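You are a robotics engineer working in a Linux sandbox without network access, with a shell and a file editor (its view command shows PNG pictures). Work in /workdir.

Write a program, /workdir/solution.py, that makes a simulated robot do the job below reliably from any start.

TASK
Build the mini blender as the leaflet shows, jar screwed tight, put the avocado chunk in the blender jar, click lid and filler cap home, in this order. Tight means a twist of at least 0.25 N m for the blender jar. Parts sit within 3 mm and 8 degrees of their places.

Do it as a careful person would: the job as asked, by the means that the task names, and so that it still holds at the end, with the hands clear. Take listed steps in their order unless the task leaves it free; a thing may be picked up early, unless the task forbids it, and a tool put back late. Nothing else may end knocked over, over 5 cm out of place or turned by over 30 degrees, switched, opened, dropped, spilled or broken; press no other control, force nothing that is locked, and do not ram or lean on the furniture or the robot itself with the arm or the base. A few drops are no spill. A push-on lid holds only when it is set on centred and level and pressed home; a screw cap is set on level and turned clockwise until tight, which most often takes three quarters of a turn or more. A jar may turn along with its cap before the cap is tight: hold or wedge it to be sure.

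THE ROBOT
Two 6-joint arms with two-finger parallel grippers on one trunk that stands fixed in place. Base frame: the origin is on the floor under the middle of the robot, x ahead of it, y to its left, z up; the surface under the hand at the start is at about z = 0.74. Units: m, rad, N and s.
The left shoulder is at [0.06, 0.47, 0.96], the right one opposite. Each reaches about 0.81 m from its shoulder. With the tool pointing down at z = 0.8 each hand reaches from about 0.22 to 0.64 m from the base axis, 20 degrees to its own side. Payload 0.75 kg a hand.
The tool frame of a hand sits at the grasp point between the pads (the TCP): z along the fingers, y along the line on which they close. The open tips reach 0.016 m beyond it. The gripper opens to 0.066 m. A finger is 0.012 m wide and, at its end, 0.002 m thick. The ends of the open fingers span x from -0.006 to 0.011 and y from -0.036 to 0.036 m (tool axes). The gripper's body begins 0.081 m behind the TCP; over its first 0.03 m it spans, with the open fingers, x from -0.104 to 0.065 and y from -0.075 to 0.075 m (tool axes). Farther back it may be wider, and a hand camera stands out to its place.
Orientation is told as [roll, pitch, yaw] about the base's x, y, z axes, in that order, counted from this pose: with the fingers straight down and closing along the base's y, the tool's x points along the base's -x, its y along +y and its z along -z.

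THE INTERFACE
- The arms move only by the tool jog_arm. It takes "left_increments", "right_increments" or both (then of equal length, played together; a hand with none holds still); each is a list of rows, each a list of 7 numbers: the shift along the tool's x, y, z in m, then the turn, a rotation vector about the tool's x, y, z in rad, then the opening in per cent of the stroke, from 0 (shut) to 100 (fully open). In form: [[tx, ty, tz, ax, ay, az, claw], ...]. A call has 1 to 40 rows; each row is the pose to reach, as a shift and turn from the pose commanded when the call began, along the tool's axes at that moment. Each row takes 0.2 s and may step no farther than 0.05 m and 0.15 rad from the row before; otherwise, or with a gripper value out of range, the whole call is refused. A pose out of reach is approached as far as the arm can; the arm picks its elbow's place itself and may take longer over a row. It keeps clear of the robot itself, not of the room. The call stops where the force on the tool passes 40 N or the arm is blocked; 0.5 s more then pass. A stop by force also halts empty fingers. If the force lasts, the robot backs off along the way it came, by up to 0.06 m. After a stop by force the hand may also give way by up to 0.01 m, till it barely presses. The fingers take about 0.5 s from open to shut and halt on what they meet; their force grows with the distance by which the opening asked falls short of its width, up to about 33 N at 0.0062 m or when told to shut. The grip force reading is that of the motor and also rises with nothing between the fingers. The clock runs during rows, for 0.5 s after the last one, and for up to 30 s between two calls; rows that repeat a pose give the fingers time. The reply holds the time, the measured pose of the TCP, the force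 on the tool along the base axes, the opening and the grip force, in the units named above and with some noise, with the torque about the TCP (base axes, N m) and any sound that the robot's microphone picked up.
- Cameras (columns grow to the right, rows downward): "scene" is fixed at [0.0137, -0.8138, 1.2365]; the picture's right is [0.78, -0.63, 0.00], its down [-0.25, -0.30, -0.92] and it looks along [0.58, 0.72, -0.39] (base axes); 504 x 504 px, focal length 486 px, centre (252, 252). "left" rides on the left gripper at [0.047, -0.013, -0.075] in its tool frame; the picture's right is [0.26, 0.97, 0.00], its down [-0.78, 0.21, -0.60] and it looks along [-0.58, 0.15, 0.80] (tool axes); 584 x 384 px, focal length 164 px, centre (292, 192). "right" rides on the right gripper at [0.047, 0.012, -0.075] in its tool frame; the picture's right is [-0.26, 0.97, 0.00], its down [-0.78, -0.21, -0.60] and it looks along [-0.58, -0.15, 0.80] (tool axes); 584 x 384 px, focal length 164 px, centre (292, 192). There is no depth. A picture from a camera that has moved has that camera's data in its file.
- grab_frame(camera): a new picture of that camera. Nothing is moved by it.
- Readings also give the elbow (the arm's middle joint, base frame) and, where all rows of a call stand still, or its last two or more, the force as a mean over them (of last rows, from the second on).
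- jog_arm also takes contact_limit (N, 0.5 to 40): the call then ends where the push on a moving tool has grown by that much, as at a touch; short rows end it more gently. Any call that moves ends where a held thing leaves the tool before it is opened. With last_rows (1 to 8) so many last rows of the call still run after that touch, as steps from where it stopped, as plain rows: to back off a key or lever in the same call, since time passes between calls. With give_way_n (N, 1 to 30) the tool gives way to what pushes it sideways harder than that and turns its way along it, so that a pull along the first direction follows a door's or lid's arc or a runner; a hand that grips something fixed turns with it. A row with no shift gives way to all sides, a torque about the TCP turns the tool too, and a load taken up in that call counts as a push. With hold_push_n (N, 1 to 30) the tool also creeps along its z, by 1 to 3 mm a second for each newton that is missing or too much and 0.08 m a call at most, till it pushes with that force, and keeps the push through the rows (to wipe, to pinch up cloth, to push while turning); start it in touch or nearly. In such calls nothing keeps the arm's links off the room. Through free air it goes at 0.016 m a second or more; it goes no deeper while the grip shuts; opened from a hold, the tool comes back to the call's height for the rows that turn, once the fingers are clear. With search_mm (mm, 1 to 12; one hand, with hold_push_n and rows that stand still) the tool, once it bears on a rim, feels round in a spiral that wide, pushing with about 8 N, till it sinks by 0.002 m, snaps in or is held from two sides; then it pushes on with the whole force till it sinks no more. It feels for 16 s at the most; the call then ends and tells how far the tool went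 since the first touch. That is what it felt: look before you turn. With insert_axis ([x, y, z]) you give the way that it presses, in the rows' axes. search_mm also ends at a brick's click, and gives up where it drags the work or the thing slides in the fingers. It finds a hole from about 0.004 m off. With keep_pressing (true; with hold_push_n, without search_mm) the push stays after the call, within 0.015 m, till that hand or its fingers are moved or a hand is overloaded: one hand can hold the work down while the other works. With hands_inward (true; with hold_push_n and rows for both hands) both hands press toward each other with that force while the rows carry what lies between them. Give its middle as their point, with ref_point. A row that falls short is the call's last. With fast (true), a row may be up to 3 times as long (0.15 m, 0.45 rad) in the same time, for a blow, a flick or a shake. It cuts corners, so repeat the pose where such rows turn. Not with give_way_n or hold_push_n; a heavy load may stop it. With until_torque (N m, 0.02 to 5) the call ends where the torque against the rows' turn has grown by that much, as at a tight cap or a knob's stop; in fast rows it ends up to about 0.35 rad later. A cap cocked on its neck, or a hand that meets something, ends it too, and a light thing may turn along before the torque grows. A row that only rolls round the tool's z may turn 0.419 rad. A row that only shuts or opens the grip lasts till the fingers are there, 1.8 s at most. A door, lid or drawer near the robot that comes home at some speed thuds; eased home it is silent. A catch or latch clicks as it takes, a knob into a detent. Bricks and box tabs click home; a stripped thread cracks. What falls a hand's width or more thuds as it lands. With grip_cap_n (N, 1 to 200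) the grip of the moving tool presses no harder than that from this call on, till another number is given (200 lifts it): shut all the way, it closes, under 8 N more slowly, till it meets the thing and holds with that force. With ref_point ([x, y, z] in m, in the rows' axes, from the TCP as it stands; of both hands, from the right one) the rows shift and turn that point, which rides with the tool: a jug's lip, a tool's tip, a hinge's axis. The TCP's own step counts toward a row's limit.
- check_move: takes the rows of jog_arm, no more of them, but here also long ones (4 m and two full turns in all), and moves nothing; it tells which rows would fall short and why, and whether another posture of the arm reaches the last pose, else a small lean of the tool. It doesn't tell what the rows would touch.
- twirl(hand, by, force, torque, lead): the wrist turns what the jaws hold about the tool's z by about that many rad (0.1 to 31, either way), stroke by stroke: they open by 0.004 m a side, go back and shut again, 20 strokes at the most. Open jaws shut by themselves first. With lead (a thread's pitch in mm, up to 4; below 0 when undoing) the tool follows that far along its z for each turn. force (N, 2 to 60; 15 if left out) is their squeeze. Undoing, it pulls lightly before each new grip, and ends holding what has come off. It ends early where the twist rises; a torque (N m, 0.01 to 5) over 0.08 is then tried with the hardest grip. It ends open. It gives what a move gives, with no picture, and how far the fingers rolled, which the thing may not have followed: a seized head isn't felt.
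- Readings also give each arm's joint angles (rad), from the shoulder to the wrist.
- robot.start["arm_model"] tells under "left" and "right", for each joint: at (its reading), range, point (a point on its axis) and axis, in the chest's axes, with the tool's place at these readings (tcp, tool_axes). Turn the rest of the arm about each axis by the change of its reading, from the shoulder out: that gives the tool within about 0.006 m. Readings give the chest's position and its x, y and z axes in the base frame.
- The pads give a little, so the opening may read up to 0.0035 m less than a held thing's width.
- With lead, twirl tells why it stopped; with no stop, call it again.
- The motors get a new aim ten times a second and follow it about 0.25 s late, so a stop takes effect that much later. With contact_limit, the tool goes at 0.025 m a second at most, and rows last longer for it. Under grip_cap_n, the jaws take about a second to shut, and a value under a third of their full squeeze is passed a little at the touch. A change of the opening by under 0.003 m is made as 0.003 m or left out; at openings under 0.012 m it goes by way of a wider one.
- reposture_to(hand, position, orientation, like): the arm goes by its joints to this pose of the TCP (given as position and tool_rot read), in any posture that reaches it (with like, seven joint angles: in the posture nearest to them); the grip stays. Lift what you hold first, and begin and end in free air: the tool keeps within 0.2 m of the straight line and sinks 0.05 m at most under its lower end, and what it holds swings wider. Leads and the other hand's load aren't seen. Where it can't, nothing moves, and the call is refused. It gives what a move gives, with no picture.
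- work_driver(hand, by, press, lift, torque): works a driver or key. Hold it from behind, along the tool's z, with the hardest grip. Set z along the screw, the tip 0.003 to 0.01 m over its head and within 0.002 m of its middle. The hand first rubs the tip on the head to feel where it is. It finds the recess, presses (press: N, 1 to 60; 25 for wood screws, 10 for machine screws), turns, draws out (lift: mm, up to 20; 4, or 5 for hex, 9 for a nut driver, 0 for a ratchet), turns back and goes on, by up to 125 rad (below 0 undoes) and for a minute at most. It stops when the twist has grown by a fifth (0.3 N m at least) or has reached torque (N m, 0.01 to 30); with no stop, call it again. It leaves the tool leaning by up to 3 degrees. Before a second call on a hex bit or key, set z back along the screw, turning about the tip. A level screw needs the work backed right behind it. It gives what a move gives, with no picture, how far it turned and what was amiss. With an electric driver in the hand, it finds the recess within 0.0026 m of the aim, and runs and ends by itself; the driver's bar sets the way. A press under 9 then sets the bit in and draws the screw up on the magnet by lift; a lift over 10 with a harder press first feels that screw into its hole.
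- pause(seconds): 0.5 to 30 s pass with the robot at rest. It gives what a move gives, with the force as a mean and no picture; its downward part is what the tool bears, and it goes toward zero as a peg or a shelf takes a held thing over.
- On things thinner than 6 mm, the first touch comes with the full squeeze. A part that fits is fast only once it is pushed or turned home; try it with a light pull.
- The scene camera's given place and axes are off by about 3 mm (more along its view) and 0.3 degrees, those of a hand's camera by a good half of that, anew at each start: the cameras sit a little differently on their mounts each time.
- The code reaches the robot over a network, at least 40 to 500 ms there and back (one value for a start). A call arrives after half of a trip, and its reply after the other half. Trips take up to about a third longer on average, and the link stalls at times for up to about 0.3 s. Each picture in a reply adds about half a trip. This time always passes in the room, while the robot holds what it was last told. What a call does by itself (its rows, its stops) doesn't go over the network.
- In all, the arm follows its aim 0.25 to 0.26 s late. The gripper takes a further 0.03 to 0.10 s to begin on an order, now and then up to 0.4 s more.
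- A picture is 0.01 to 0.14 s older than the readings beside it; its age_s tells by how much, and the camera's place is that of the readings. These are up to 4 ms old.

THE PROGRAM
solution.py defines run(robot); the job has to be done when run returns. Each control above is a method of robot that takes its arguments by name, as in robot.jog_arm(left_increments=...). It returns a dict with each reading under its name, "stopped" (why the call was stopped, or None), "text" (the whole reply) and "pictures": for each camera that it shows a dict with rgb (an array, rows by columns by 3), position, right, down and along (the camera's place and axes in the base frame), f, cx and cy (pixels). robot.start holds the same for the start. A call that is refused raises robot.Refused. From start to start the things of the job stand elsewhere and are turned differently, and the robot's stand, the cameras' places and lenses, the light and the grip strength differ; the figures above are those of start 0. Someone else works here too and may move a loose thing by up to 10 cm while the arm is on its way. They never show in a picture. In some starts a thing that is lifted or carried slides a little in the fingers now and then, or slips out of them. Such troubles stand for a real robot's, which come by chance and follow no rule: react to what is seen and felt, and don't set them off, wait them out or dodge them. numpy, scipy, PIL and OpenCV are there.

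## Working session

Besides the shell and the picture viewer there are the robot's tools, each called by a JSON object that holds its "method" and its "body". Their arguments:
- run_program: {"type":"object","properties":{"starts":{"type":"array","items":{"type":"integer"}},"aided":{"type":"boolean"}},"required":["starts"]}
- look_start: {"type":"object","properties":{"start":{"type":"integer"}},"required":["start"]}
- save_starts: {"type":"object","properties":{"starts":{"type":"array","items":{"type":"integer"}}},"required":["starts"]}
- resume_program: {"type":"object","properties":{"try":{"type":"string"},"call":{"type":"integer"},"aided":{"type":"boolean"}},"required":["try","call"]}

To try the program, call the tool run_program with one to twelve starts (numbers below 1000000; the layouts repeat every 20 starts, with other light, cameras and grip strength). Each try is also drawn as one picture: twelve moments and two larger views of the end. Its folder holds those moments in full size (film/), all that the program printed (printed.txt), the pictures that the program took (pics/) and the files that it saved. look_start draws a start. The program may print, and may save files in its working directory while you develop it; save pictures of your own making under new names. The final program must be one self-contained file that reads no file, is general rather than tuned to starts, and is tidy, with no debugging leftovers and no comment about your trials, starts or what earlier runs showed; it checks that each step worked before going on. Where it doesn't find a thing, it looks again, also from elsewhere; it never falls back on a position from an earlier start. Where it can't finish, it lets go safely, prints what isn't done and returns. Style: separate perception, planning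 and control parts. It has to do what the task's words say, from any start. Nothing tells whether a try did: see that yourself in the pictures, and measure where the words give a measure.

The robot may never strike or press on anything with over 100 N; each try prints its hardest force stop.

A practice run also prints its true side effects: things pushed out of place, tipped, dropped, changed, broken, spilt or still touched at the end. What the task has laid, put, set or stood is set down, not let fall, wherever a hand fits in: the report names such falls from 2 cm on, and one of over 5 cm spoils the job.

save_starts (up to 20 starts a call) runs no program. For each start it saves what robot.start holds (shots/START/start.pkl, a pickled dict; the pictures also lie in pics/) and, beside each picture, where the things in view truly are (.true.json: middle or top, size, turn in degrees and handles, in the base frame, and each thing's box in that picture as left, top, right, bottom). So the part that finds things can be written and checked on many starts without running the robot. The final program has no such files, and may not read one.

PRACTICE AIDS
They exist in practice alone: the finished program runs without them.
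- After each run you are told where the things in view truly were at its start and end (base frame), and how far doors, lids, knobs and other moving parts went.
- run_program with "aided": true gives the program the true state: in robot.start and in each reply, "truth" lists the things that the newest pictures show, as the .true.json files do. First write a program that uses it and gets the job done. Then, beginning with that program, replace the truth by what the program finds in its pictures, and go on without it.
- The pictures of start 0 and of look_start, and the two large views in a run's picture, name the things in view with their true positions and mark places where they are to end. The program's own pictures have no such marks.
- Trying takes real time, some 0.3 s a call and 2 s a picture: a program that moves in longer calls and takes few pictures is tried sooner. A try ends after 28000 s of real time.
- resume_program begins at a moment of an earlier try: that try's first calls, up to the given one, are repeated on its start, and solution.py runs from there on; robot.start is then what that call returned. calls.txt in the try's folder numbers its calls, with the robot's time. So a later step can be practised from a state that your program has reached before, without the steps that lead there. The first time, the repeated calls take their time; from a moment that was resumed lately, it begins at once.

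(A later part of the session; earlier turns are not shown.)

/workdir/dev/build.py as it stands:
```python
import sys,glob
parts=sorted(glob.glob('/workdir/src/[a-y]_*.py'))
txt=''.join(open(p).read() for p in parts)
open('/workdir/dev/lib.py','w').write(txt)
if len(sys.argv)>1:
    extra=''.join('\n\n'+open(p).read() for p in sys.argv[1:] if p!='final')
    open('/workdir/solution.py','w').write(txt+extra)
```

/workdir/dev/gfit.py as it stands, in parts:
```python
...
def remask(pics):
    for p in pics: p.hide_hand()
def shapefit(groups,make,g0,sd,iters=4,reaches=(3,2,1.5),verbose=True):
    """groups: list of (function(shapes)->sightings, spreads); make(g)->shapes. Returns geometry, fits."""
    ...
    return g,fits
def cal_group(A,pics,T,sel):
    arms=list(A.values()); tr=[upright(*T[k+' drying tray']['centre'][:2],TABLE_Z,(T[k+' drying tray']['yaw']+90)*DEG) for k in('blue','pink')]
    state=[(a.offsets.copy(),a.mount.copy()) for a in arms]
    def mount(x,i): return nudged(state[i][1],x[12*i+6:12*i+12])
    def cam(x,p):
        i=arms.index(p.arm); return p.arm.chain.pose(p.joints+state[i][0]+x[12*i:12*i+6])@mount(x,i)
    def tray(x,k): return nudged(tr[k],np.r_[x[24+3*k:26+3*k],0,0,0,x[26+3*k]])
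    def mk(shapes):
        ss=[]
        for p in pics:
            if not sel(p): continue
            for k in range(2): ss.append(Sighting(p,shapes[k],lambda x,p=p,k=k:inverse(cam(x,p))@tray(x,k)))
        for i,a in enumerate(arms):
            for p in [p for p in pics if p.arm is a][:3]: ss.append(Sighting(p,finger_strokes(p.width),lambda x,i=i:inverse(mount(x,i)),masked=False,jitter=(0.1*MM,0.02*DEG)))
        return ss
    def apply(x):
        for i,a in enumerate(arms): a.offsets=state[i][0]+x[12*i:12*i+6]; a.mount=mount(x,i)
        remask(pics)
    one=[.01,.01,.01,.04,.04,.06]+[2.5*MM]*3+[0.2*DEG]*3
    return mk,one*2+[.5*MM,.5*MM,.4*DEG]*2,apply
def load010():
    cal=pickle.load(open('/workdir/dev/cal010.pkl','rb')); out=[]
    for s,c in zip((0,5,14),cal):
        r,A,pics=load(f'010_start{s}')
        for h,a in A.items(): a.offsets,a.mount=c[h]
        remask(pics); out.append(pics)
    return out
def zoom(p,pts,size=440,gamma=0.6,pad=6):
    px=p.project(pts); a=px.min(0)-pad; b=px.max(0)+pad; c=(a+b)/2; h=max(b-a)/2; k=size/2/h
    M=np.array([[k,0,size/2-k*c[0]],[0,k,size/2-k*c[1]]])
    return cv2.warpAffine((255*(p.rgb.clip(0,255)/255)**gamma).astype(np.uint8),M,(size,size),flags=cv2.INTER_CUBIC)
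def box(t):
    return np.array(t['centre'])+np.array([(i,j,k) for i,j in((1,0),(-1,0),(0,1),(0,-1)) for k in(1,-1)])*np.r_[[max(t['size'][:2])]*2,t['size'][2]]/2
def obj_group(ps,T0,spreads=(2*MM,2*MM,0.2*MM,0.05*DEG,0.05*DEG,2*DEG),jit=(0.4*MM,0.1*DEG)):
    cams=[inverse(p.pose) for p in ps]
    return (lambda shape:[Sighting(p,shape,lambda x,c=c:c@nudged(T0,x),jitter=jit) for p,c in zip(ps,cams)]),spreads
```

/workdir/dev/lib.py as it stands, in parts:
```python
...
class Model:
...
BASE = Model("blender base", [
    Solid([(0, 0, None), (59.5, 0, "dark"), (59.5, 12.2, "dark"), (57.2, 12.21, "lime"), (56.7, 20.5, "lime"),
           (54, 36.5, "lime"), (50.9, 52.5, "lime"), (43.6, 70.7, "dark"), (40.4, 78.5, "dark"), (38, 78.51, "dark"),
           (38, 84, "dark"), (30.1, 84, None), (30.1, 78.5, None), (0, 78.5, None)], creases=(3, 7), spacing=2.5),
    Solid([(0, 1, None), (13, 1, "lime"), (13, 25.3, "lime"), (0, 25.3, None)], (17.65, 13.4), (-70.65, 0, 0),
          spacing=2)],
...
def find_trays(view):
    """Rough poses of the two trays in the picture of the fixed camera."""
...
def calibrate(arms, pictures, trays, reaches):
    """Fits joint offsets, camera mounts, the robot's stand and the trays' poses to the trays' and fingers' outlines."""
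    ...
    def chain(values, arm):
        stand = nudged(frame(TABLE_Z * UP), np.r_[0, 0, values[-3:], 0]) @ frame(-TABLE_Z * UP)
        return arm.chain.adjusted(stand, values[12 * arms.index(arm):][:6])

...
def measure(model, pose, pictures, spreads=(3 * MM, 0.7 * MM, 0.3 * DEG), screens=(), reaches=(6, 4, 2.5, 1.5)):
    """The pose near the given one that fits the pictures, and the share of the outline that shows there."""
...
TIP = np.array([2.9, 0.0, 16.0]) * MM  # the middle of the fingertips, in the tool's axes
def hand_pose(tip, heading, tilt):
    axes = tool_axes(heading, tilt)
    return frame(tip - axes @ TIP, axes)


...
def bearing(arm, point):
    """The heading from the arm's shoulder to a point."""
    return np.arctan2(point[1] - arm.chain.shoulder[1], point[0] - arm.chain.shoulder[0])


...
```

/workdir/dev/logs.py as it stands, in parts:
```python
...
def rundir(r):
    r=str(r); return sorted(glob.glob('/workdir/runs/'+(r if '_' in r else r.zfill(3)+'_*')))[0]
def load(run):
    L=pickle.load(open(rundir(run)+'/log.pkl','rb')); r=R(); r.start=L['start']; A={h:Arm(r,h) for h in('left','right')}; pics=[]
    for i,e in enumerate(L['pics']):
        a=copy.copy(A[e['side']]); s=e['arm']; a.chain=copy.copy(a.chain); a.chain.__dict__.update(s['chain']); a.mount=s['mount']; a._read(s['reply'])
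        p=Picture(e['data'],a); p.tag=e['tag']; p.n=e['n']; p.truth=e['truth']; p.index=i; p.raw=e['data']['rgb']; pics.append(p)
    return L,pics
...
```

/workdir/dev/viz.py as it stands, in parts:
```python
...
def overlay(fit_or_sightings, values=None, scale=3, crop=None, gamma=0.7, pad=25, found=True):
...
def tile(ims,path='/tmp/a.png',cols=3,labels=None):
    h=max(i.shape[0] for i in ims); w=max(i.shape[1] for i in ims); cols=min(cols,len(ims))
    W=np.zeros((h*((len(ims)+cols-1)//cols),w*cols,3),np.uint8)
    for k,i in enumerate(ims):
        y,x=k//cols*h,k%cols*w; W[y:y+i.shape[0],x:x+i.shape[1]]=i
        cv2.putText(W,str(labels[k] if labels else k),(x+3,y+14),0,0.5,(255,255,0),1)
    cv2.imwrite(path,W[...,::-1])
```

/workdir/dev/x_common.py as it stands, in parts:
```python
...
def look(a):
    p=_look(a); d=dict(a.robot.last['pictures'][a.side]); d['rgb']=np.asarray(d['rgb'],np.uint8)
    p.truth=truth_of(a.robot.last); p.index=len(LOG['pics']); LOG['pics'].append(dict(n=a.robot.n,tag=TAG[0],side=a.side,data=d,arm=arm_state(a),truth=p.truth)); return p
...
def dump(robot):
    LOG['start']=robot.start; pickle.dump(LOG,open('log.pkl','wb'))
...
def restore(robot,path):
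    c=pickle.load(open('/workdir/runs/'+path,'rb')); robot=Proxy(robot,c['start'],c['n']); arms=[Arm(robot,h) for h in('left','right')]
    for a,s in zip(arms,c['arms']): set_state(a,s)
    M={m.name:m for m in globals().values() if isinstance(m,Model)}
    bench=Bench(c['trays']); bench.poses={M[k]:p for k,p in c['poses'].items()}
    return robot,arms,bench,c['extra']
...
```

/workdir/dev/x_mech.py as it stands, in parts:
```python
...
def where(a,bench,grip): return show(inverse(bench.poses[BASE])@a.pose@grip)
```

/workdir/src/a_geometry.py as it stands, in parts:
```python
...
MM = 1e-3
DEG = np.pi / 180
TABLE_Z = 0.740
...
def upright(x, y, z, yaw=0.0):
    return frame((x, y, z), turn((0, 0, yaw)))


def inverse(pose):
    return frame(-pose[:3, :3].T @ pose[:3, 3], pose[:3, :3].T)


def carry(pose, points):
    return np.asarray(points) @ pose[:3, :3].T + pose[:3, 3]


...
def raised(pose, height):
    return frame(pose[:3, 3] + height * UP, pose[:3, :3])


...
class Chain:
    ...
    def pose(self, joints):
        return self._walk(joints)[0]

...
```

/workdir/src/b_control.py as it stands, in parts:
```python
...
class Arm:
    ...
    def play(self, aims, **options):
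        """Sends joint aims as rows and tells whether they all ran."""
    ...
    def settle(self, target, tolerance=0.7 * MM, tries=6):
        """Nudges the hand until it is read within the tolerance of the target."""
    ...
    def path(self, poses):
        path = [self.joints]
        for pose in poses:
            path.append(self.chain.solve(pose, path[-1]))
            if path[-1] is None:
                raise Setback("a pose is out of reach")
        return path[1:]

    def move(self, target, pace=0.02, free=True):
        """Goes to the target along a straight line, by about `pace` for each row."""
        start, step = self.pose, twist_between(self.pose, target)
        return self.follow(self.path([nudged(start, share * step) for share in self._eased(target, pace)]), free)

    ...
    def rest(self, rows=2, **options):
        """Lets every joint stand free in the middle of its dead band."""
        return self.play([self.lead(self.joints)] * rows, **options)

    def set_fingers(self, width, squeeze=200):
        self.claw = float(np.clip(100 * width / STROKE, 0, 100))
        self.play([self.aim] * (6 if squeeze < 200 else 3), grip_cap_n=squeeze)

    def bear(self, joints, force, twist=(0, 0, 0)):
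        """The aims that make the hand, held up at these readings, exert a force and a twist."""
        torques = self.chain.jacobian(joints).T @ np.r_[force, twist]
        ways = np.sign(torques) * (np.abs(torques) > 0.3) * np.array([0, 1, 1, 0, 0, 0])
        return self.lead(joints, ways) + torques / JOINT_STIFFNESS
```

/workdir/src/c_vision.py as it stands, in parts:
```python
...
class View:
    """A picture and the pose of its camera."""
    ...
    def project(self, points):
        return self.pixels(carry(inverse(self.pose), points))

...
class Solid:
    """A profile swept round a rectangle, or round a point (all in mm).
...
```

View /tmp/a.png

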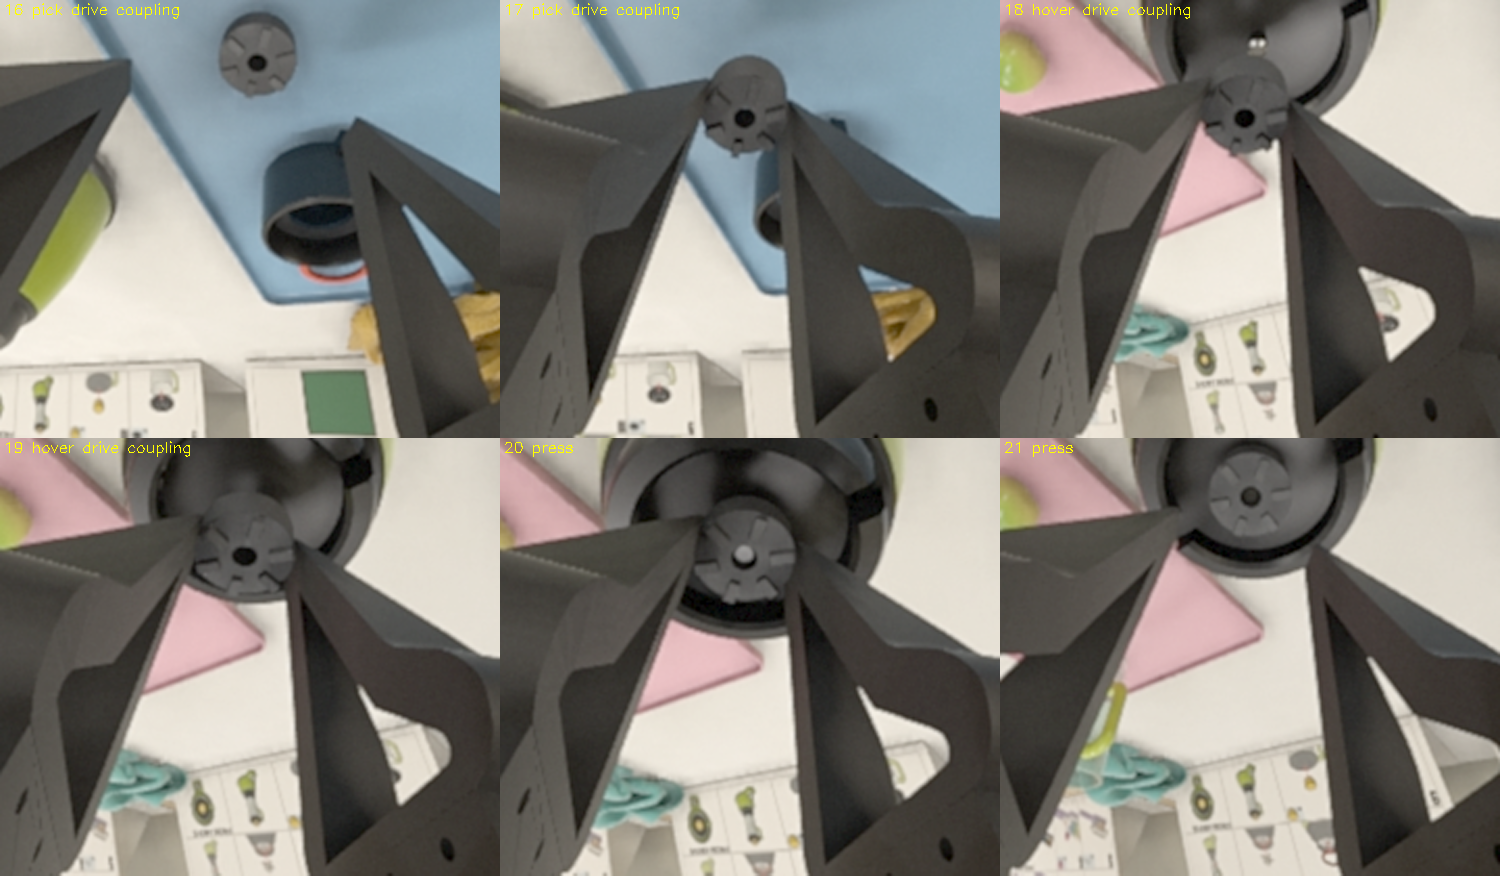

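```bash
cd /workdir; cat > /tmp/t.py <<'E'
import sys; sys.path.insert(0,'/workdir/dev')
from logs import *
L,pics=load(13)
for n,tag,k,kw,rep in L['calls']:
    if n>=58: print(n,k[:4],rep['time_s'],rep.get('left_gripper_width'),rep.get('left_finger_force'),rep.get('left_position',[0]*3)[2],rep.get('left_mean force'), truth if (truth:=[p.truth.get('drive coupling') for p in pics if p.n==n]) else '')
E
python3 /tmp/t.py | cut -c1-220; python3 dev/logs.py 13 -3,-2,-1,-7 "(230,100,350,220)"
```

```text
58 jog_ 164.8 0.0499 0.0 0.7638 None 
59 jog_ 166.8 0.0226 31.7 0.7638 [1.08, -1.12, 0.29] 
60 jog_ 168.9 0.0226 31.3 0.8038 None Traceback (most recent call last):
  File "/tmp/t.py", line 5, in <module>
    if n>=58: print(n,k[:4],rep['time_s'],rep.get('left_gripper_width'),rep.get('left_finger_force'),rep.get('left_position',[0]*3)[2],rep.get('left_mean force'), truth if (truth:=[p.truth.get('drive coupling') for p in pics if p.n==n]) else '')
                            ~~~^^^^^^^^^^
KeyError: 'time_s'
```

View /tmp/a.png

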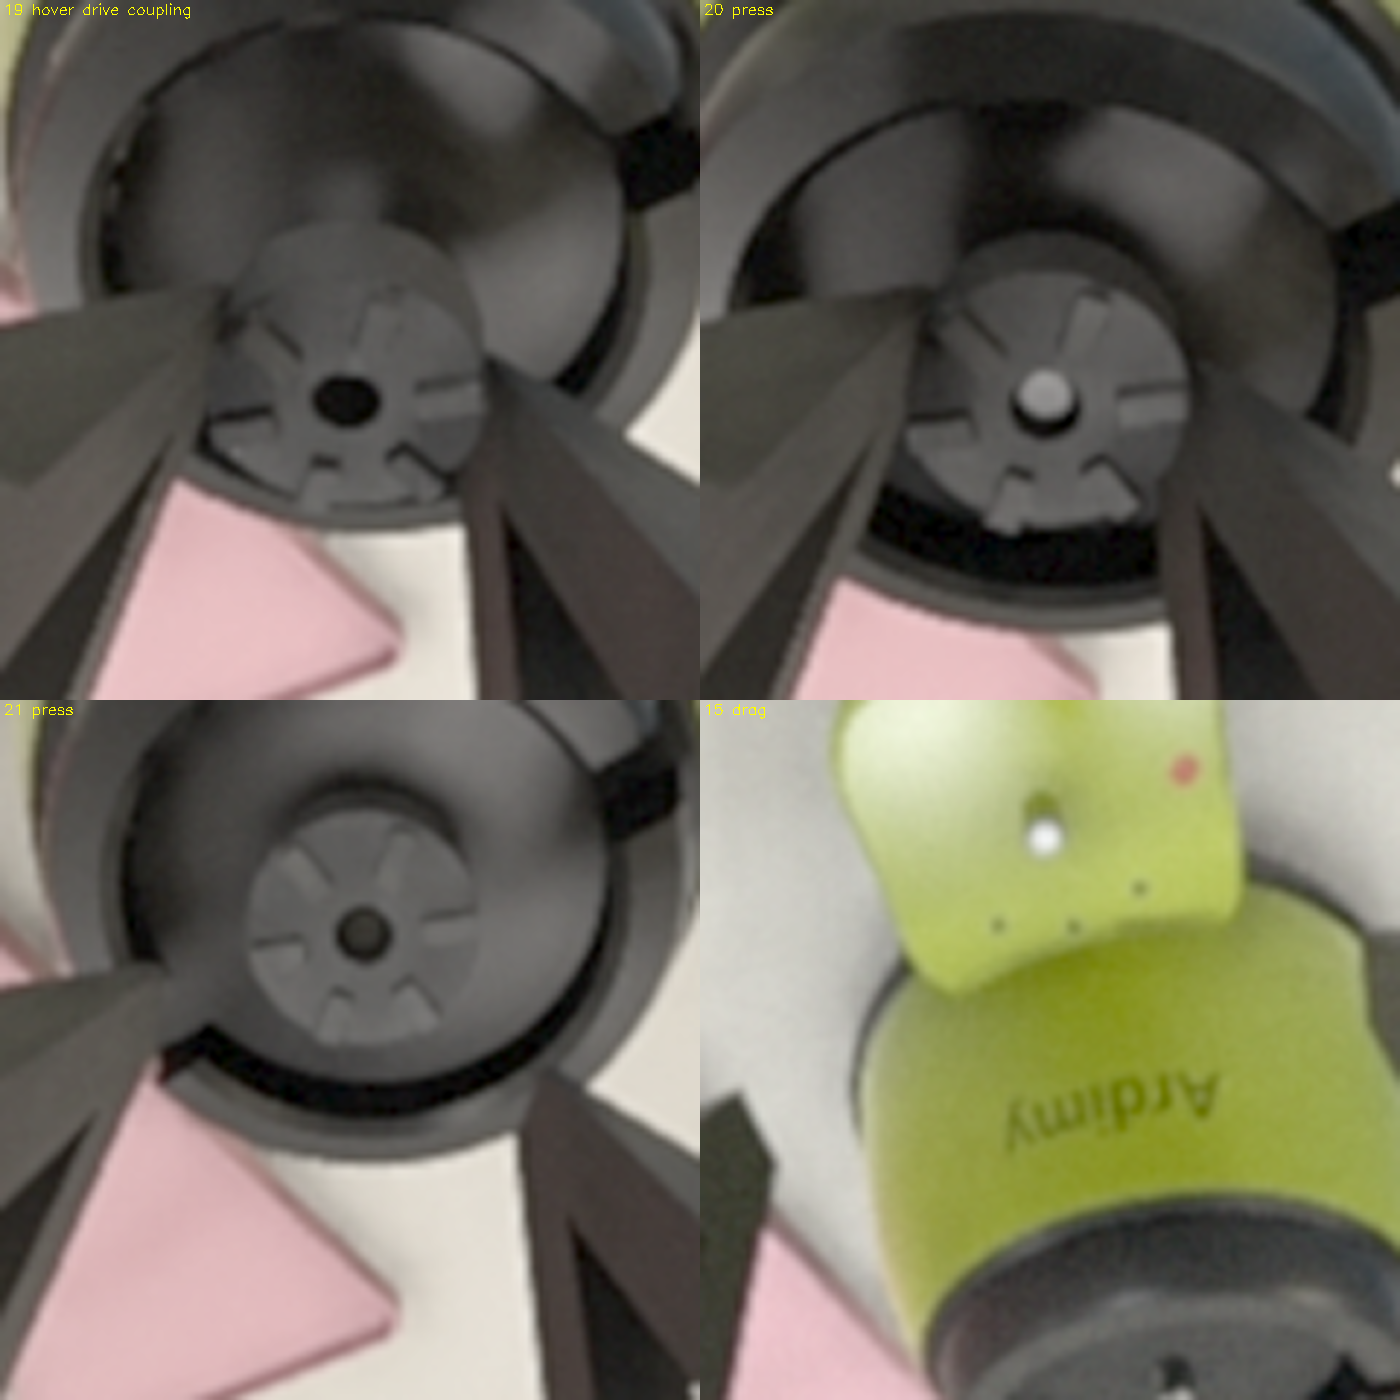

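```bash
cd /workdir; cat > dev/calls.py <<'E'
import sys; sys.path.insert(0,'/workdir/dev')
from logs import *
L,pics=load(sys.argv[1]); a,b=map(int,sys.argv[2:4]); name=sys.argv[4] if len(sys.argv)>4 else None
for n,tag,k,kw,rep in L['calls']:
    if not a<=n<=b: continue
    if k=='grab_frame':
        t=[p.truth.get(name) for p in pics if p.n==n]
        if t and t[0]: t=t[0]; print(n,'pic',t['centre'],t['yaw'],t['tilt'],t['foot_top_z'])
        continue
    h='left' if 'left_increments' in kw or kw.get('hand')=='left' else 'right'
    print(n,h[0],rep['time_s'],rep[h+'_gripper_width'],rep[h+'_finger_force'],rep[h+'_position'],rep.get(h+'_mean force',rep[h+'_wrist_force']),rep[h+'_torque'],rep['stopped'] or '')
E
python3 dev/calls.py 13 60 88 'drive coupling'
```

```text
60 l 168.9 0.0226 31.3 [0.3717, 0.1411, 0.8038] [-0.4, 0.1, -2.5] [-0.06, -0.05, -0.05] 
61 pic [0.37, 0.138, 0.791] -90.0 1 [0.784, 0.798]
62 l 171.5 0.0226 32.2 [0.371, 0.1402, 0.9183] [0.7, -1.4, -2.5] [-0.06, -0.09, 0.0] 
63 l 174.8 0.0226 32.4 [0.4065, -0.0186, 0.9188] [-3.7, 5.5, -0.2] [0.1, 0.02, 0.04] 
64 l 176.5 0.0226 32.2 [0.4071, -0.0186, 0.8677] [-0.5, 0.5, 1.5] [0.05, 0.05, -0.01] 
65 pic [0.406, -0.021, 0.855] -114.0 1 [0.848, 0.863]
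66 l 178.6 0.0259 33.5 [0.4069, -0.0165, 0.8487] [-0.3, 0.2, 1.1] [0.06, 0.06, 0.01] 
67 l 179.9 0.0266 33.3 [0.4064, -0.015, 0.8507] [0.8, -2.2, -1.9] [-0.08, -0.05, -0.02] 
68 l 181.0 0.0266 32.7 [0.4076, -0.0165, 0.8493] [-4.1, 4.1, -0.8] [-0.07, -0.09, 0.01] 
69 l 182.2 0.0266 33.5 [0.4078, -0.0166, 0.8505] [1.7, -3.6, -0.4] [0.08, 0.09, 0.01] 
70 l 183.4 0.0264 32.8 [0.4071, -0.0166, 0.8505] [2.2, -3.1, 0.2] [0.01, -0.02, 0.02] 
71 l 184.4 0.0264 32.9 [0.407, -0.0165, 0.8505] [1.5, -2.2, -0.7] [0.04, 0.0, 0.02] 
72 pic [0.406, -0.019, 0.838] -114.0 1 [0.83, 0.845]
73 l 186.3 0.0264 32.6 [0.407, -0.0162, 0.8446] [-0.1, -1.1, 1.7] [0.04, 0.09, 0.01] 
74 l 187.6 0.0264 33.1 [0.4071, -0.0162, 0.8422] [-0.4, -0.7, 1.8] [0.08, 0.07, 0.03] 
75 l 188.9 0.0264 33.6 [0.4069, -0.0157, 0.8415] [4.4, -6.4, -1.4] [-0.01, 0.09, 0.0] 
76 l 190.2 0.0264 32.5 [0.4074, -0.0162, 0.8396] [-0.1, 0.8, 4.9] [0.01, 0.04, -0.02] 
77 l 191.5 0.0264 33.3 [0.4079, -0.0164, 0.8387] [-5.9, 8.9, 3.6] [0.01, -0.02, 0.0] 
78 l 192.8 0.0264 33.0 [0.4081, -0.0161, 0.8382] [0.87, -1.19, 7.24] [0.1, 0.03, -0.02] 
79 l 194.1 0.0264 33.3 [0.4081, -0.0162, 0.8376] [-0.47, 0.02, 13.76] [-0.1, -0.14, 0.01] 
80 l 195.4 0.0264 33.0 [0.4081, -0.0163, 0.8362] [2.74, -3.88, 19.82] [0.08, 0.01, -0.01] 
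81 l 196.7 0.0264 33.1 [0.4081, -0.0162, 0.8361] [0.83, -0.97, 21.83] [-0.07, -0.08, -0.01] 
82 l 198.0 0.0264 33.3 [0.4082, -0.0159, 0.8352] [2.29, -3.64, 24.77] [-0.01, -0.1, 0.02] 
83 l 199.3 0.0264 33.0 [0.4077, -0.0158, 0.8325] [2.53, -4.32, 26.46] [-0.01, -0.06, 0.02] 
84 pic [0.406, -0.019, 0.821] -117.0 9 [0.812, 0.831]
85 l 200.9 0.0262 33.6 [0.4071, -0.0149, 0.8325] [1.9, -2.9, 1.3] [0.1, 0.03, -0.01] 
86 l 202.4 0.0403 0.0 [0.4071, -0.0151, 0.8328] [-0.28, 0.7, -0.7] [-0.06, -0.05, -0.03] 
87 l 203.9 0.0403 0.1 [0.4071, -0.0162, 0.8639] [0.4, -0.7, -2.7] [-0.03, -0.09, 0.0] 
88 pic [0.406, -0.018, 0.821] -118.0 9 [0.812, 0.831]
```

```bash
cd /workdir; cat > /tmp/t.py <<'E'
import sys; sys.path.insert(0,'/workdir/dev')
from logs import *
L,pics=load(13)
B0=pickle.load(open(rundir(13)+'/cp_hover.pkl','rb'))['poses']['blender base']
ims=[]
for i in (14,15,18,21):
    p=pics[i]; B=B0 if i>14 else upright(.516,-.029,.74)
    B,s=measure(BASE,B,[p],reaches=(10,6,3,2,1.5)); 
    c=p.project(carry(B,[(0,0,.08)]))[0]; h=0.05*p.focal/np.linalg.norm(p.pose[:3,3]-carry(B,(0,0,.08))); k=350/h
    M=np.array([[k,0,350-k*c[0]],[0,k,350-k*c[1]]]); im=cv2.warpAffine((255*(p.raw/160.).clip(0,1)**0.5).astype(np.uint8),M,(700,700),flags=cv2.INTER_CUBIC)
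    a=np.linspace(0,2*np.pi,90)
    for r,z,col in((30.1,84,(255,0,255)),(30.1,78,(0,255,0)),(30.1,72,(255,255,0)),(2.6,84,(255,0,255)),(2.6,72,(255,255,0)),(38,84,(255,0,255))):
        for u in p.project(carry(B,np.c_[r*np.cos(a),r*np.sin(a),0*a+z]*MM))[::1 if r>5 else 8]: cv2.circle(im,tuple(np.rint(M@np.r_[u,1]).astype(int)),1,col,-1)
    ims.append(im)
tile(ims,cols=2)
E
python3 /tmp/t.py
```

```text
(no output)
```

View /tmp/a.png

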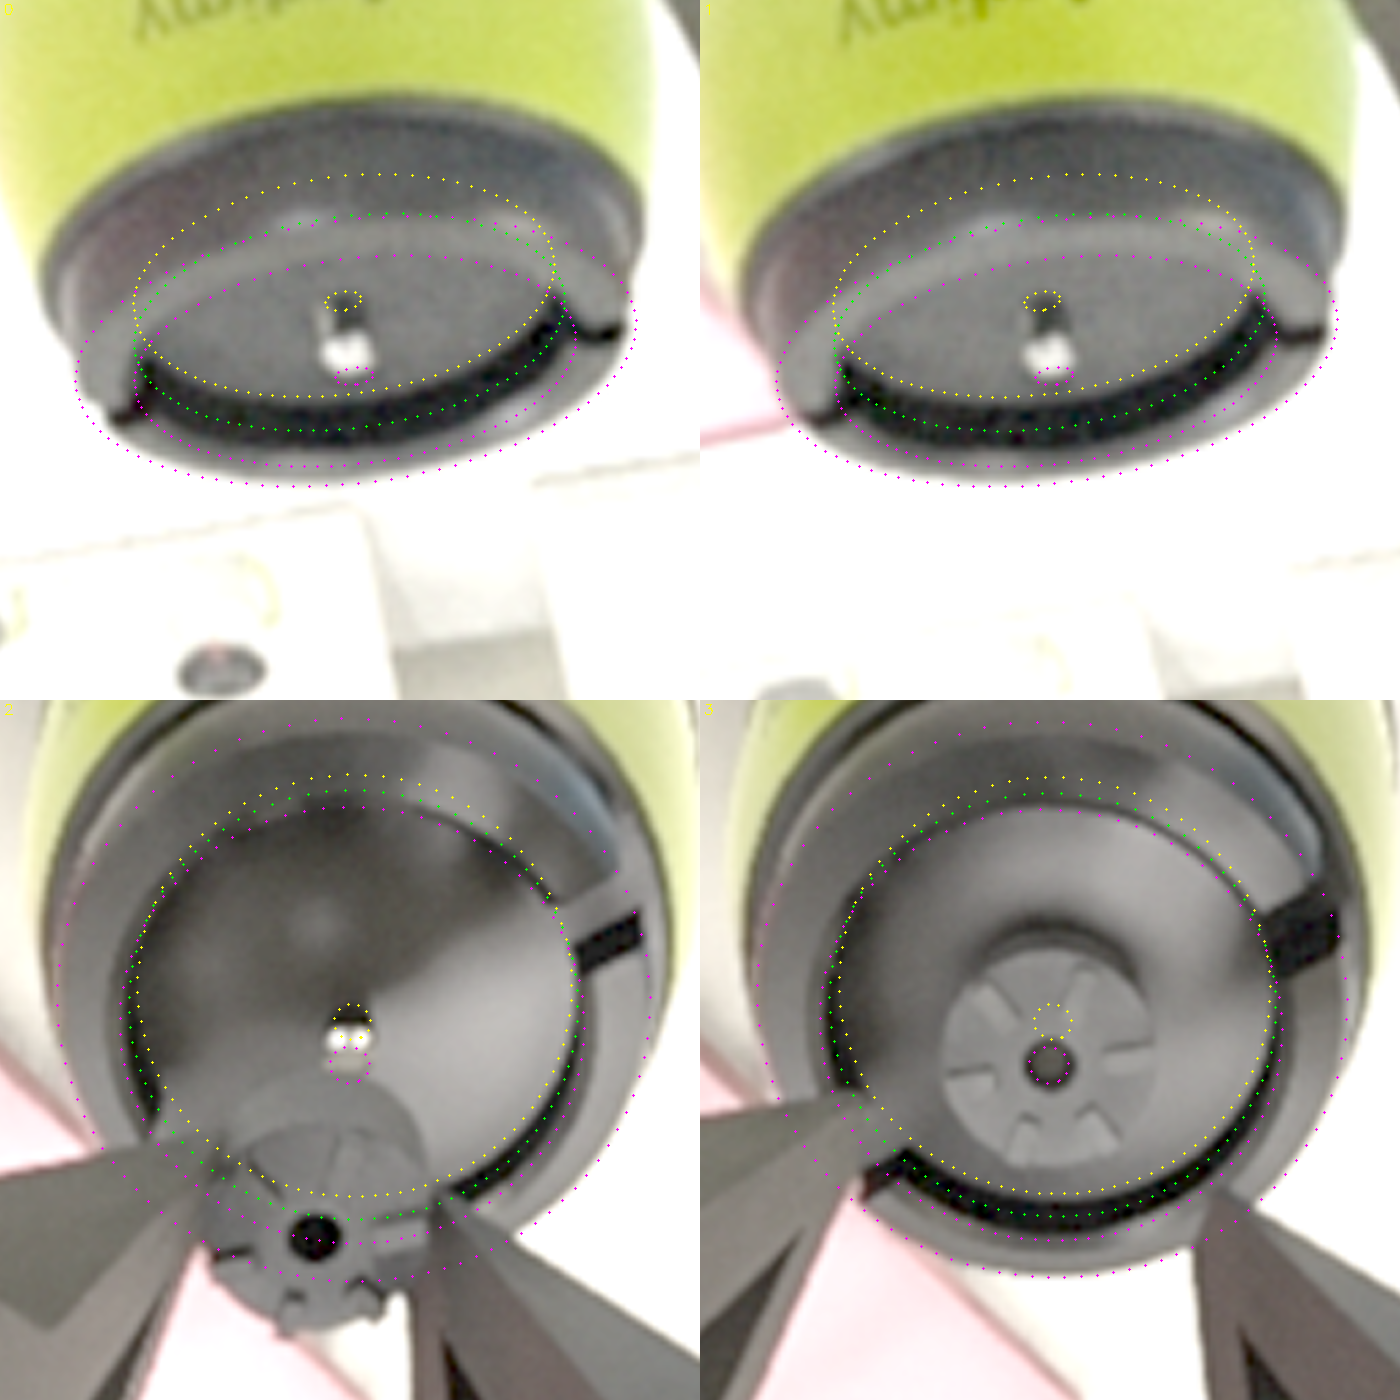

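```bash
cd /workdir; cat >> dev/x_mech.py <<'E'
def tru(a,name,rel=True):
    a.look(); t=TRUTH[name]; b=TRUTH['mini blender base']; y=(b['yaw']+90)*DEG; ax=np.array(b['centre'][:2])+0.021*np.array([np.cos(y),np.sin(y)])
    return 'TRUE %s z %s yaw %.0f tilt %s'%(1000*(t['centre'][:2]-ax),1000*(np.array(t['foot_top_z'])-TABLE_Z),t['yaw']-b['yaw'],t['tilt'])
E
cat > dev/x3.py <<'E'
def run(robot):
    robot,arms,bench,ex=restore(robot,'013_start0/cp_hover.pkl'); a=arms[0]; grip,T=ex['grip'],ex['T']; n='drive coupling'
    try:
        TAG[0]='press'
        for z in (8,5,3,1.5,0,-1.5):
            a.move(raised(T,z*MM),0.003,free=False); print(z,where(a,bench,grip),a.force,tru(a,n))
        a.rest(); a.set_fingers(0.04); print(tru(a,n)); P=a.pose; a.move(raised(a.pose,0.03)); a.set_fingers(0.012)
        B=bench.poses[BASE]; P=hand_pose(carry(B,(0,0,0.092)),bearing(a,B[:3,3]),5*DEG); a.move(P); a.settle(P); print(tru(a,n))
        a.move(raised(P,-0.006),0.003,free=False); q=a.joints.copy()
        for f in (5,10,15,20,25,30,35):
            a.play([a.bear(q,(0,0,-f))]*3); print(f,1000*carry(inverse(B)@a.pose,TIP),a.force,tru(a,n)); q=a.joints.copy()
        a.rest(); a.move(raised(a.pose,0.03)); print(tru(a,n))
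    finally: dump(robot)
E
python3 dev/build.py dev/x_common.py dev/x_mech.py dev/x3.py
```

```text
(no output)
```

{"method": "resume_program", "body": {"try": "013_start0", "call": 72, "aided": true}}

```text
start 0: the program ran to its end; ended at 225 s after 43 calls; force stops 0; side effects: none; picture: runs/014_start0/film.png
truly, at the start (base frame, m): jar collar middle [0.45, 0.147, 0.762], turned -30.0 degrees; spindle plate middle [0.545, 0.252, 0.758], turned -70.0 degrees; sealing ring middle [0.537, 0.145, 0.748], turned -90.0 degrees; drive coupling middle [0.37, 0.137, 0.751], turned -90.0 degrees; speed knob middle [0.456, 0.352, 0.748], turned -93.0 degrees; blunt beater middle [0.516, 0.349, 0.748], turned -112.0 degrees; blender jar middle [0.491, -0.255, 0.799], turned -91.0 degrees; avocado chunk middle [0.357, -0.167, 0.757], turned 114.0 degrees; blender jar top [0.491, -0.27, 0.759], turned 89.0 degrees; jar lid middle [0.396, -0.274, 0.755], turned -91.0 degrees; filler cap middle [0.316, -0.283, 0.754], turned -91.0 degrees; pink drying tray middle [0.416, -0.224, 0.746], turned -91.0 degrees; blue drying tray middle [0.455, 0.197, 0.747], turned -90.0 degrees; mini blender base middle [0.495, -0.028, 0.782], turned -90.0 degrees; yellow t-shirt middle [0.671, 0.233, 0.772], its own corners (two of the hem, then the upper outer ends) [[0.751, 0.237, 0.741], [0.679, 0.229, 0.741], [0.623, 0.331, 0.741], [0.727, 0.156, 0.741]], the middle of its top edge [0.588, 0.256, 0.746], 21% lying open
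truly, at the end (base frame, m): jar collar middle [0.45, 0.147, 0.762], turned -30.0 degrees; sealing ring middle [0.537, 0.145, 0.748], turned -90.0 degrees; drive coupling middle [0.407, -0.019, 0.819], turned -115.0 degrees; speed knob middle [0.456, 0.352, 0.748], turned -93.0 degrees; blunt beater middle [0.516, 0.349, 0.748], turned -112.0 degrees; blender jar middle [0.491, -0.255, 0.799], turned -91.0 degrees; avocado chunk middle [0.357, -0.167, 0.757], turned 114.0 degrees; blender jar top [0.491, -0.27, 0.759], turned 89.0 degrees; jar lid middle [0.396, -0.274, 0.755], turned -91.0 degrees; filler cap middle [0.316, -0.283, 0.754], turned -91.0 degrees; mini blender base middle [0.386, -0.017, 0.782], turned -95.0 degrees; pink drying tray middle [0.416, -0.224, 0.746], turned -91.0 degrees; blue drying tray middle [0.455, 0.197, 0.747], turned -90.0 degrees; yellow t-shirt middle [0.671, 0.233, 0.771], its own corners (two of the hem, then the upper outer ends) [[0.751, 0.237, 0.741], [0.679, 0.229, 0.741], [0.623, 0.331, 0.741], [0.727, 0.156, 0.741]], the middle of its top edge [0.588, 0.256, 0.746], 21% lying open; hair towel middle [0.652, -0.511, 0.761], its own corners [[0.728, -0.435, 0.743], [0.66, -0.492, 0.743], [0.513, -0.457, 0.778], [0.616, -0.634, 0.746]], 28% lying open; brush cushion middle [0.533, -0.747, 0.746], turned -5.0 degrees
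8 [-0.5  0.5 84.8] yaw -15.0 lean 0.4 [-0.2  0.9  1.2] TRUE [-1.9  1.8] z [84. 99.] yaw -19 tilt 1
5 [-0.9 -0.  83.4] yaw -15.0 lean 0.2 [ 2.1 -3.1 -0.8] TRUE [-2.9  0.8] z [83. 98.] yaw -19 tilt 1
3 [-1.   0.2 80.8] yaw -15.1 lean 0.1 [ 0.7 -1.  10.1] TRUE [-2.9  1.8] z [80. 95.] yaw -19 tilt 1
1.5 [ 0.3 -0.1 80.2] yaw -15.0 lean 0.3 [-3.9  4.   1. ] TRUE [ 0.1 -0.2] z [79. 96.] yaw -19 tilt 5
0 [ 0.3 -0.1 80.1] yaw -15.0 lean 0.2 [ 6.1 -8.3 -1.8] TRUE [ 0.1 -0.2] z [78. 96.] yaw -19 tilt 5
-1.5 [ 0.7 -0.3 79.5] yaw -14.9 lean 0.3 [-0.3  1.   4.8] TRUE [ 0.1 -0.2] z [78. 95.] yaw -19 tilt 5
TRUE [ 0.1 -0.2] z [78. 96.] yaw -19 tilt 5
TRUE [ 0.1 -0.2] z [77. 94.] yaw -20 tilt 5
5 [ 0.2 -1.2 92.6] [-0.   0.3 11.6] TRUE [ 0.1 -0.2] z [76. 93.] yaw -20 tilt 5
10 [ 0.1 -1.  92.3] [ 0.6 -1.1 15.7] TRUE [ 0.1 -0.2] z [76. 93.] yaw -20 tilt 6
15 [ 0.1 -0.9 91.5] [ 1.6 -2.6 19.8] TRUE [ 0.1 -0.2] z [74. 92.] yaw -20 tilt 6
20 [-0.1 -0.7 89. ] [ 1.8 -3.3 21.8] TRUE [ 0.1 -0.2] z [72. 90.] yaw -20 tilt 7
  [107] heard: snap
25 [ 0.4 -0.8 88.4] [ 1.9 -3.3 25.1] TRUE [ 0.1 -0.2] z [72. 89.] yaw -20 tilt 6
30 [ 0.7 -1.3 87.8] [ 1.5 -2.8 35.1] TRUE [ 0.1 -0.2] z [72. 88.] yaw -20 tilt 4
35 [ 1.  -1.5 87.5] [ 2.  -3.1 37.8] TRUE [ 0.1 -0.2] z [72. 87.] yaw -20 tilt 2
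TRUE [ 0.1 -0.2] z [72. 87.] yaw -20 tilt 2
```

```bash
cd /workdir; python3 - <<'E'
s=open('dev/gfit.py').read()
a=s.index('def cal_group'); b=s.index('def zoom')
s=s[:a]+'''def load010():
    import os
    path='/workdir/dev/cal010b.pkl'; cal=pickle.load(open(path,'rb')) if os.path.exists(path) else {}; out=[]
    for s in (0,5,14):
        r,A,pics=load(f'010_start{s}'); arms=list(A.values())
        if s not in cal:
            tr=find_trays(View(r.start['pictures']['scene'])); ps=[p for p in pics if p.tag in('start','tray')]
            tr,_=calibrate(arms,ps,tr,(40,30,20,12,8)); tr,_=calibrate(arms,ps,tr,(6,4,2.5,1.5)); remask(pics); tr,_=calibrate(arms,pics,tr,(4,2.5,1.5,1.5))
            cal[s]=([(a.chain.__dict__,a.mount) for a in arms],tr); pickle.dump(cal,open(path,'wb'))
        for a,(c,m) in zip(arms,cal[s][0]): a.chain=copy.copy(a.chain); a.chain.__dict__.update(c); a.mount=m
        sh=cal[s][1][0][:2,3]-pics[2].truth['blue drying tray']['centre'][:2]
        for p in pics: p.truth={k:dict(t,centre=np.array(t['centre'])+np.r_[sh,0]) for k,t in p.truth.items()}
        remask(pics); out.append(pics)
    return out
'''+s[b:]
open('dev/gfit.py','w').write(s)
E
cat > /tmp/g.py <<'E'
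import sys; sys.path.insert(0,'/workdir/dev')
from gfit import *
D=load010()
def base(g):
    rf,hf,r0,r1,r2,r3,r4,z4,r5,z5,ro,zt,rc,ri,zi,zf,hx,hy,hr,hz,sx,sz=g
    return [Solid([(0,0,None),(rf,0,'dark'),(rf,hf,'dark'),(r0,hf+.01,'lime'),(r1,20,'lime'),(r2,36,'lime'),(r3,52,'lime'),(r4,z4,'dark'),(r5,z5,'dark'),(ro,z5+0.01,'dark'),(ro,zt,'dark'),(rc,zt,'light'),(ri,zi,None),(ri,zf,'light'),(0,zf,None)],creases=(3,7,12,13),spacing=2.5),
      Solid([(0,1,None),(hr,1,'lime'),(hr,hz,'lime'),(0,hz,None)],half=((hx-40)/2-hr,hy-hr),at=(-(hx+40)/2,0,0),spacing=2),
      Solid([(0,hz,None),(2.6,hz,None),(2.6,sz,'unlime'),(0,sz,None)],at=(-sx,0,0),creases=(2,))]
G=[]
for pics in D:
    for h in('left','right'):
        ps=[p for p in pics if p.tag=='base' and p.arm.side==h]; c=ps[0].truth['mini blender base']['centre']
        G.append(obj_group(ps,upright(c[0]+0.021,c[1],TABLE_Z),spreads=(2*MM,2*MM,0.5*MM,0.1*DEG,0.1*DEG,2*DEG)))
g0=[59.5,10,57.2,56.7,54,51,43.6,70,41,72,37.5,84,32,30.1,81.5,72,101.5,26.4,13,25,78.5,34]
g,fits=shapefit(G,base,g0,[1,3,2,3,3,3,3,3,2,2,2,.5,1,1,2,1,2,2,3,4,2,3],iters=5,verbose=False); print(g)
for f in fits: print(f.values[:3]/MM,f.values[5]/DEG,f.support)
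ims=overlay(fits[2],scale=700,pad=8); tile([ims[1],ims[2],ims[3],overlay(fits[3],scale=700,pad=8)[1]],cols=2)
E
python3 /tmp/g.py
```

```text
[ 59.66  11.4   57.3   56.77  54.02  50.86  43.63  70.27  41.    72.    37.91  83.16  32.    30.29  81.54  72.6  101.49  26.5   13.43  24.75  78.99  33.43]
[-1.45 -0.27 -1.  ] -0.32495542742609423 0.7661544865780827
[-1.49 -1.04 -1.48] -0.31693390864560284 0.753750977311273
[-0.15 -0.17 -1.28] -0.11292261711928404 0.7838998445811544
[-0.26  0.08 -1.4 ] -0.12653093748067046 0.7542176999888287
[-0.15  0.1  -1.07] -0.030112702893703804 0.7994891943812261
[ 0.18  0.3  -1.56] 0.022036953905530024 0.7564149466404373
```

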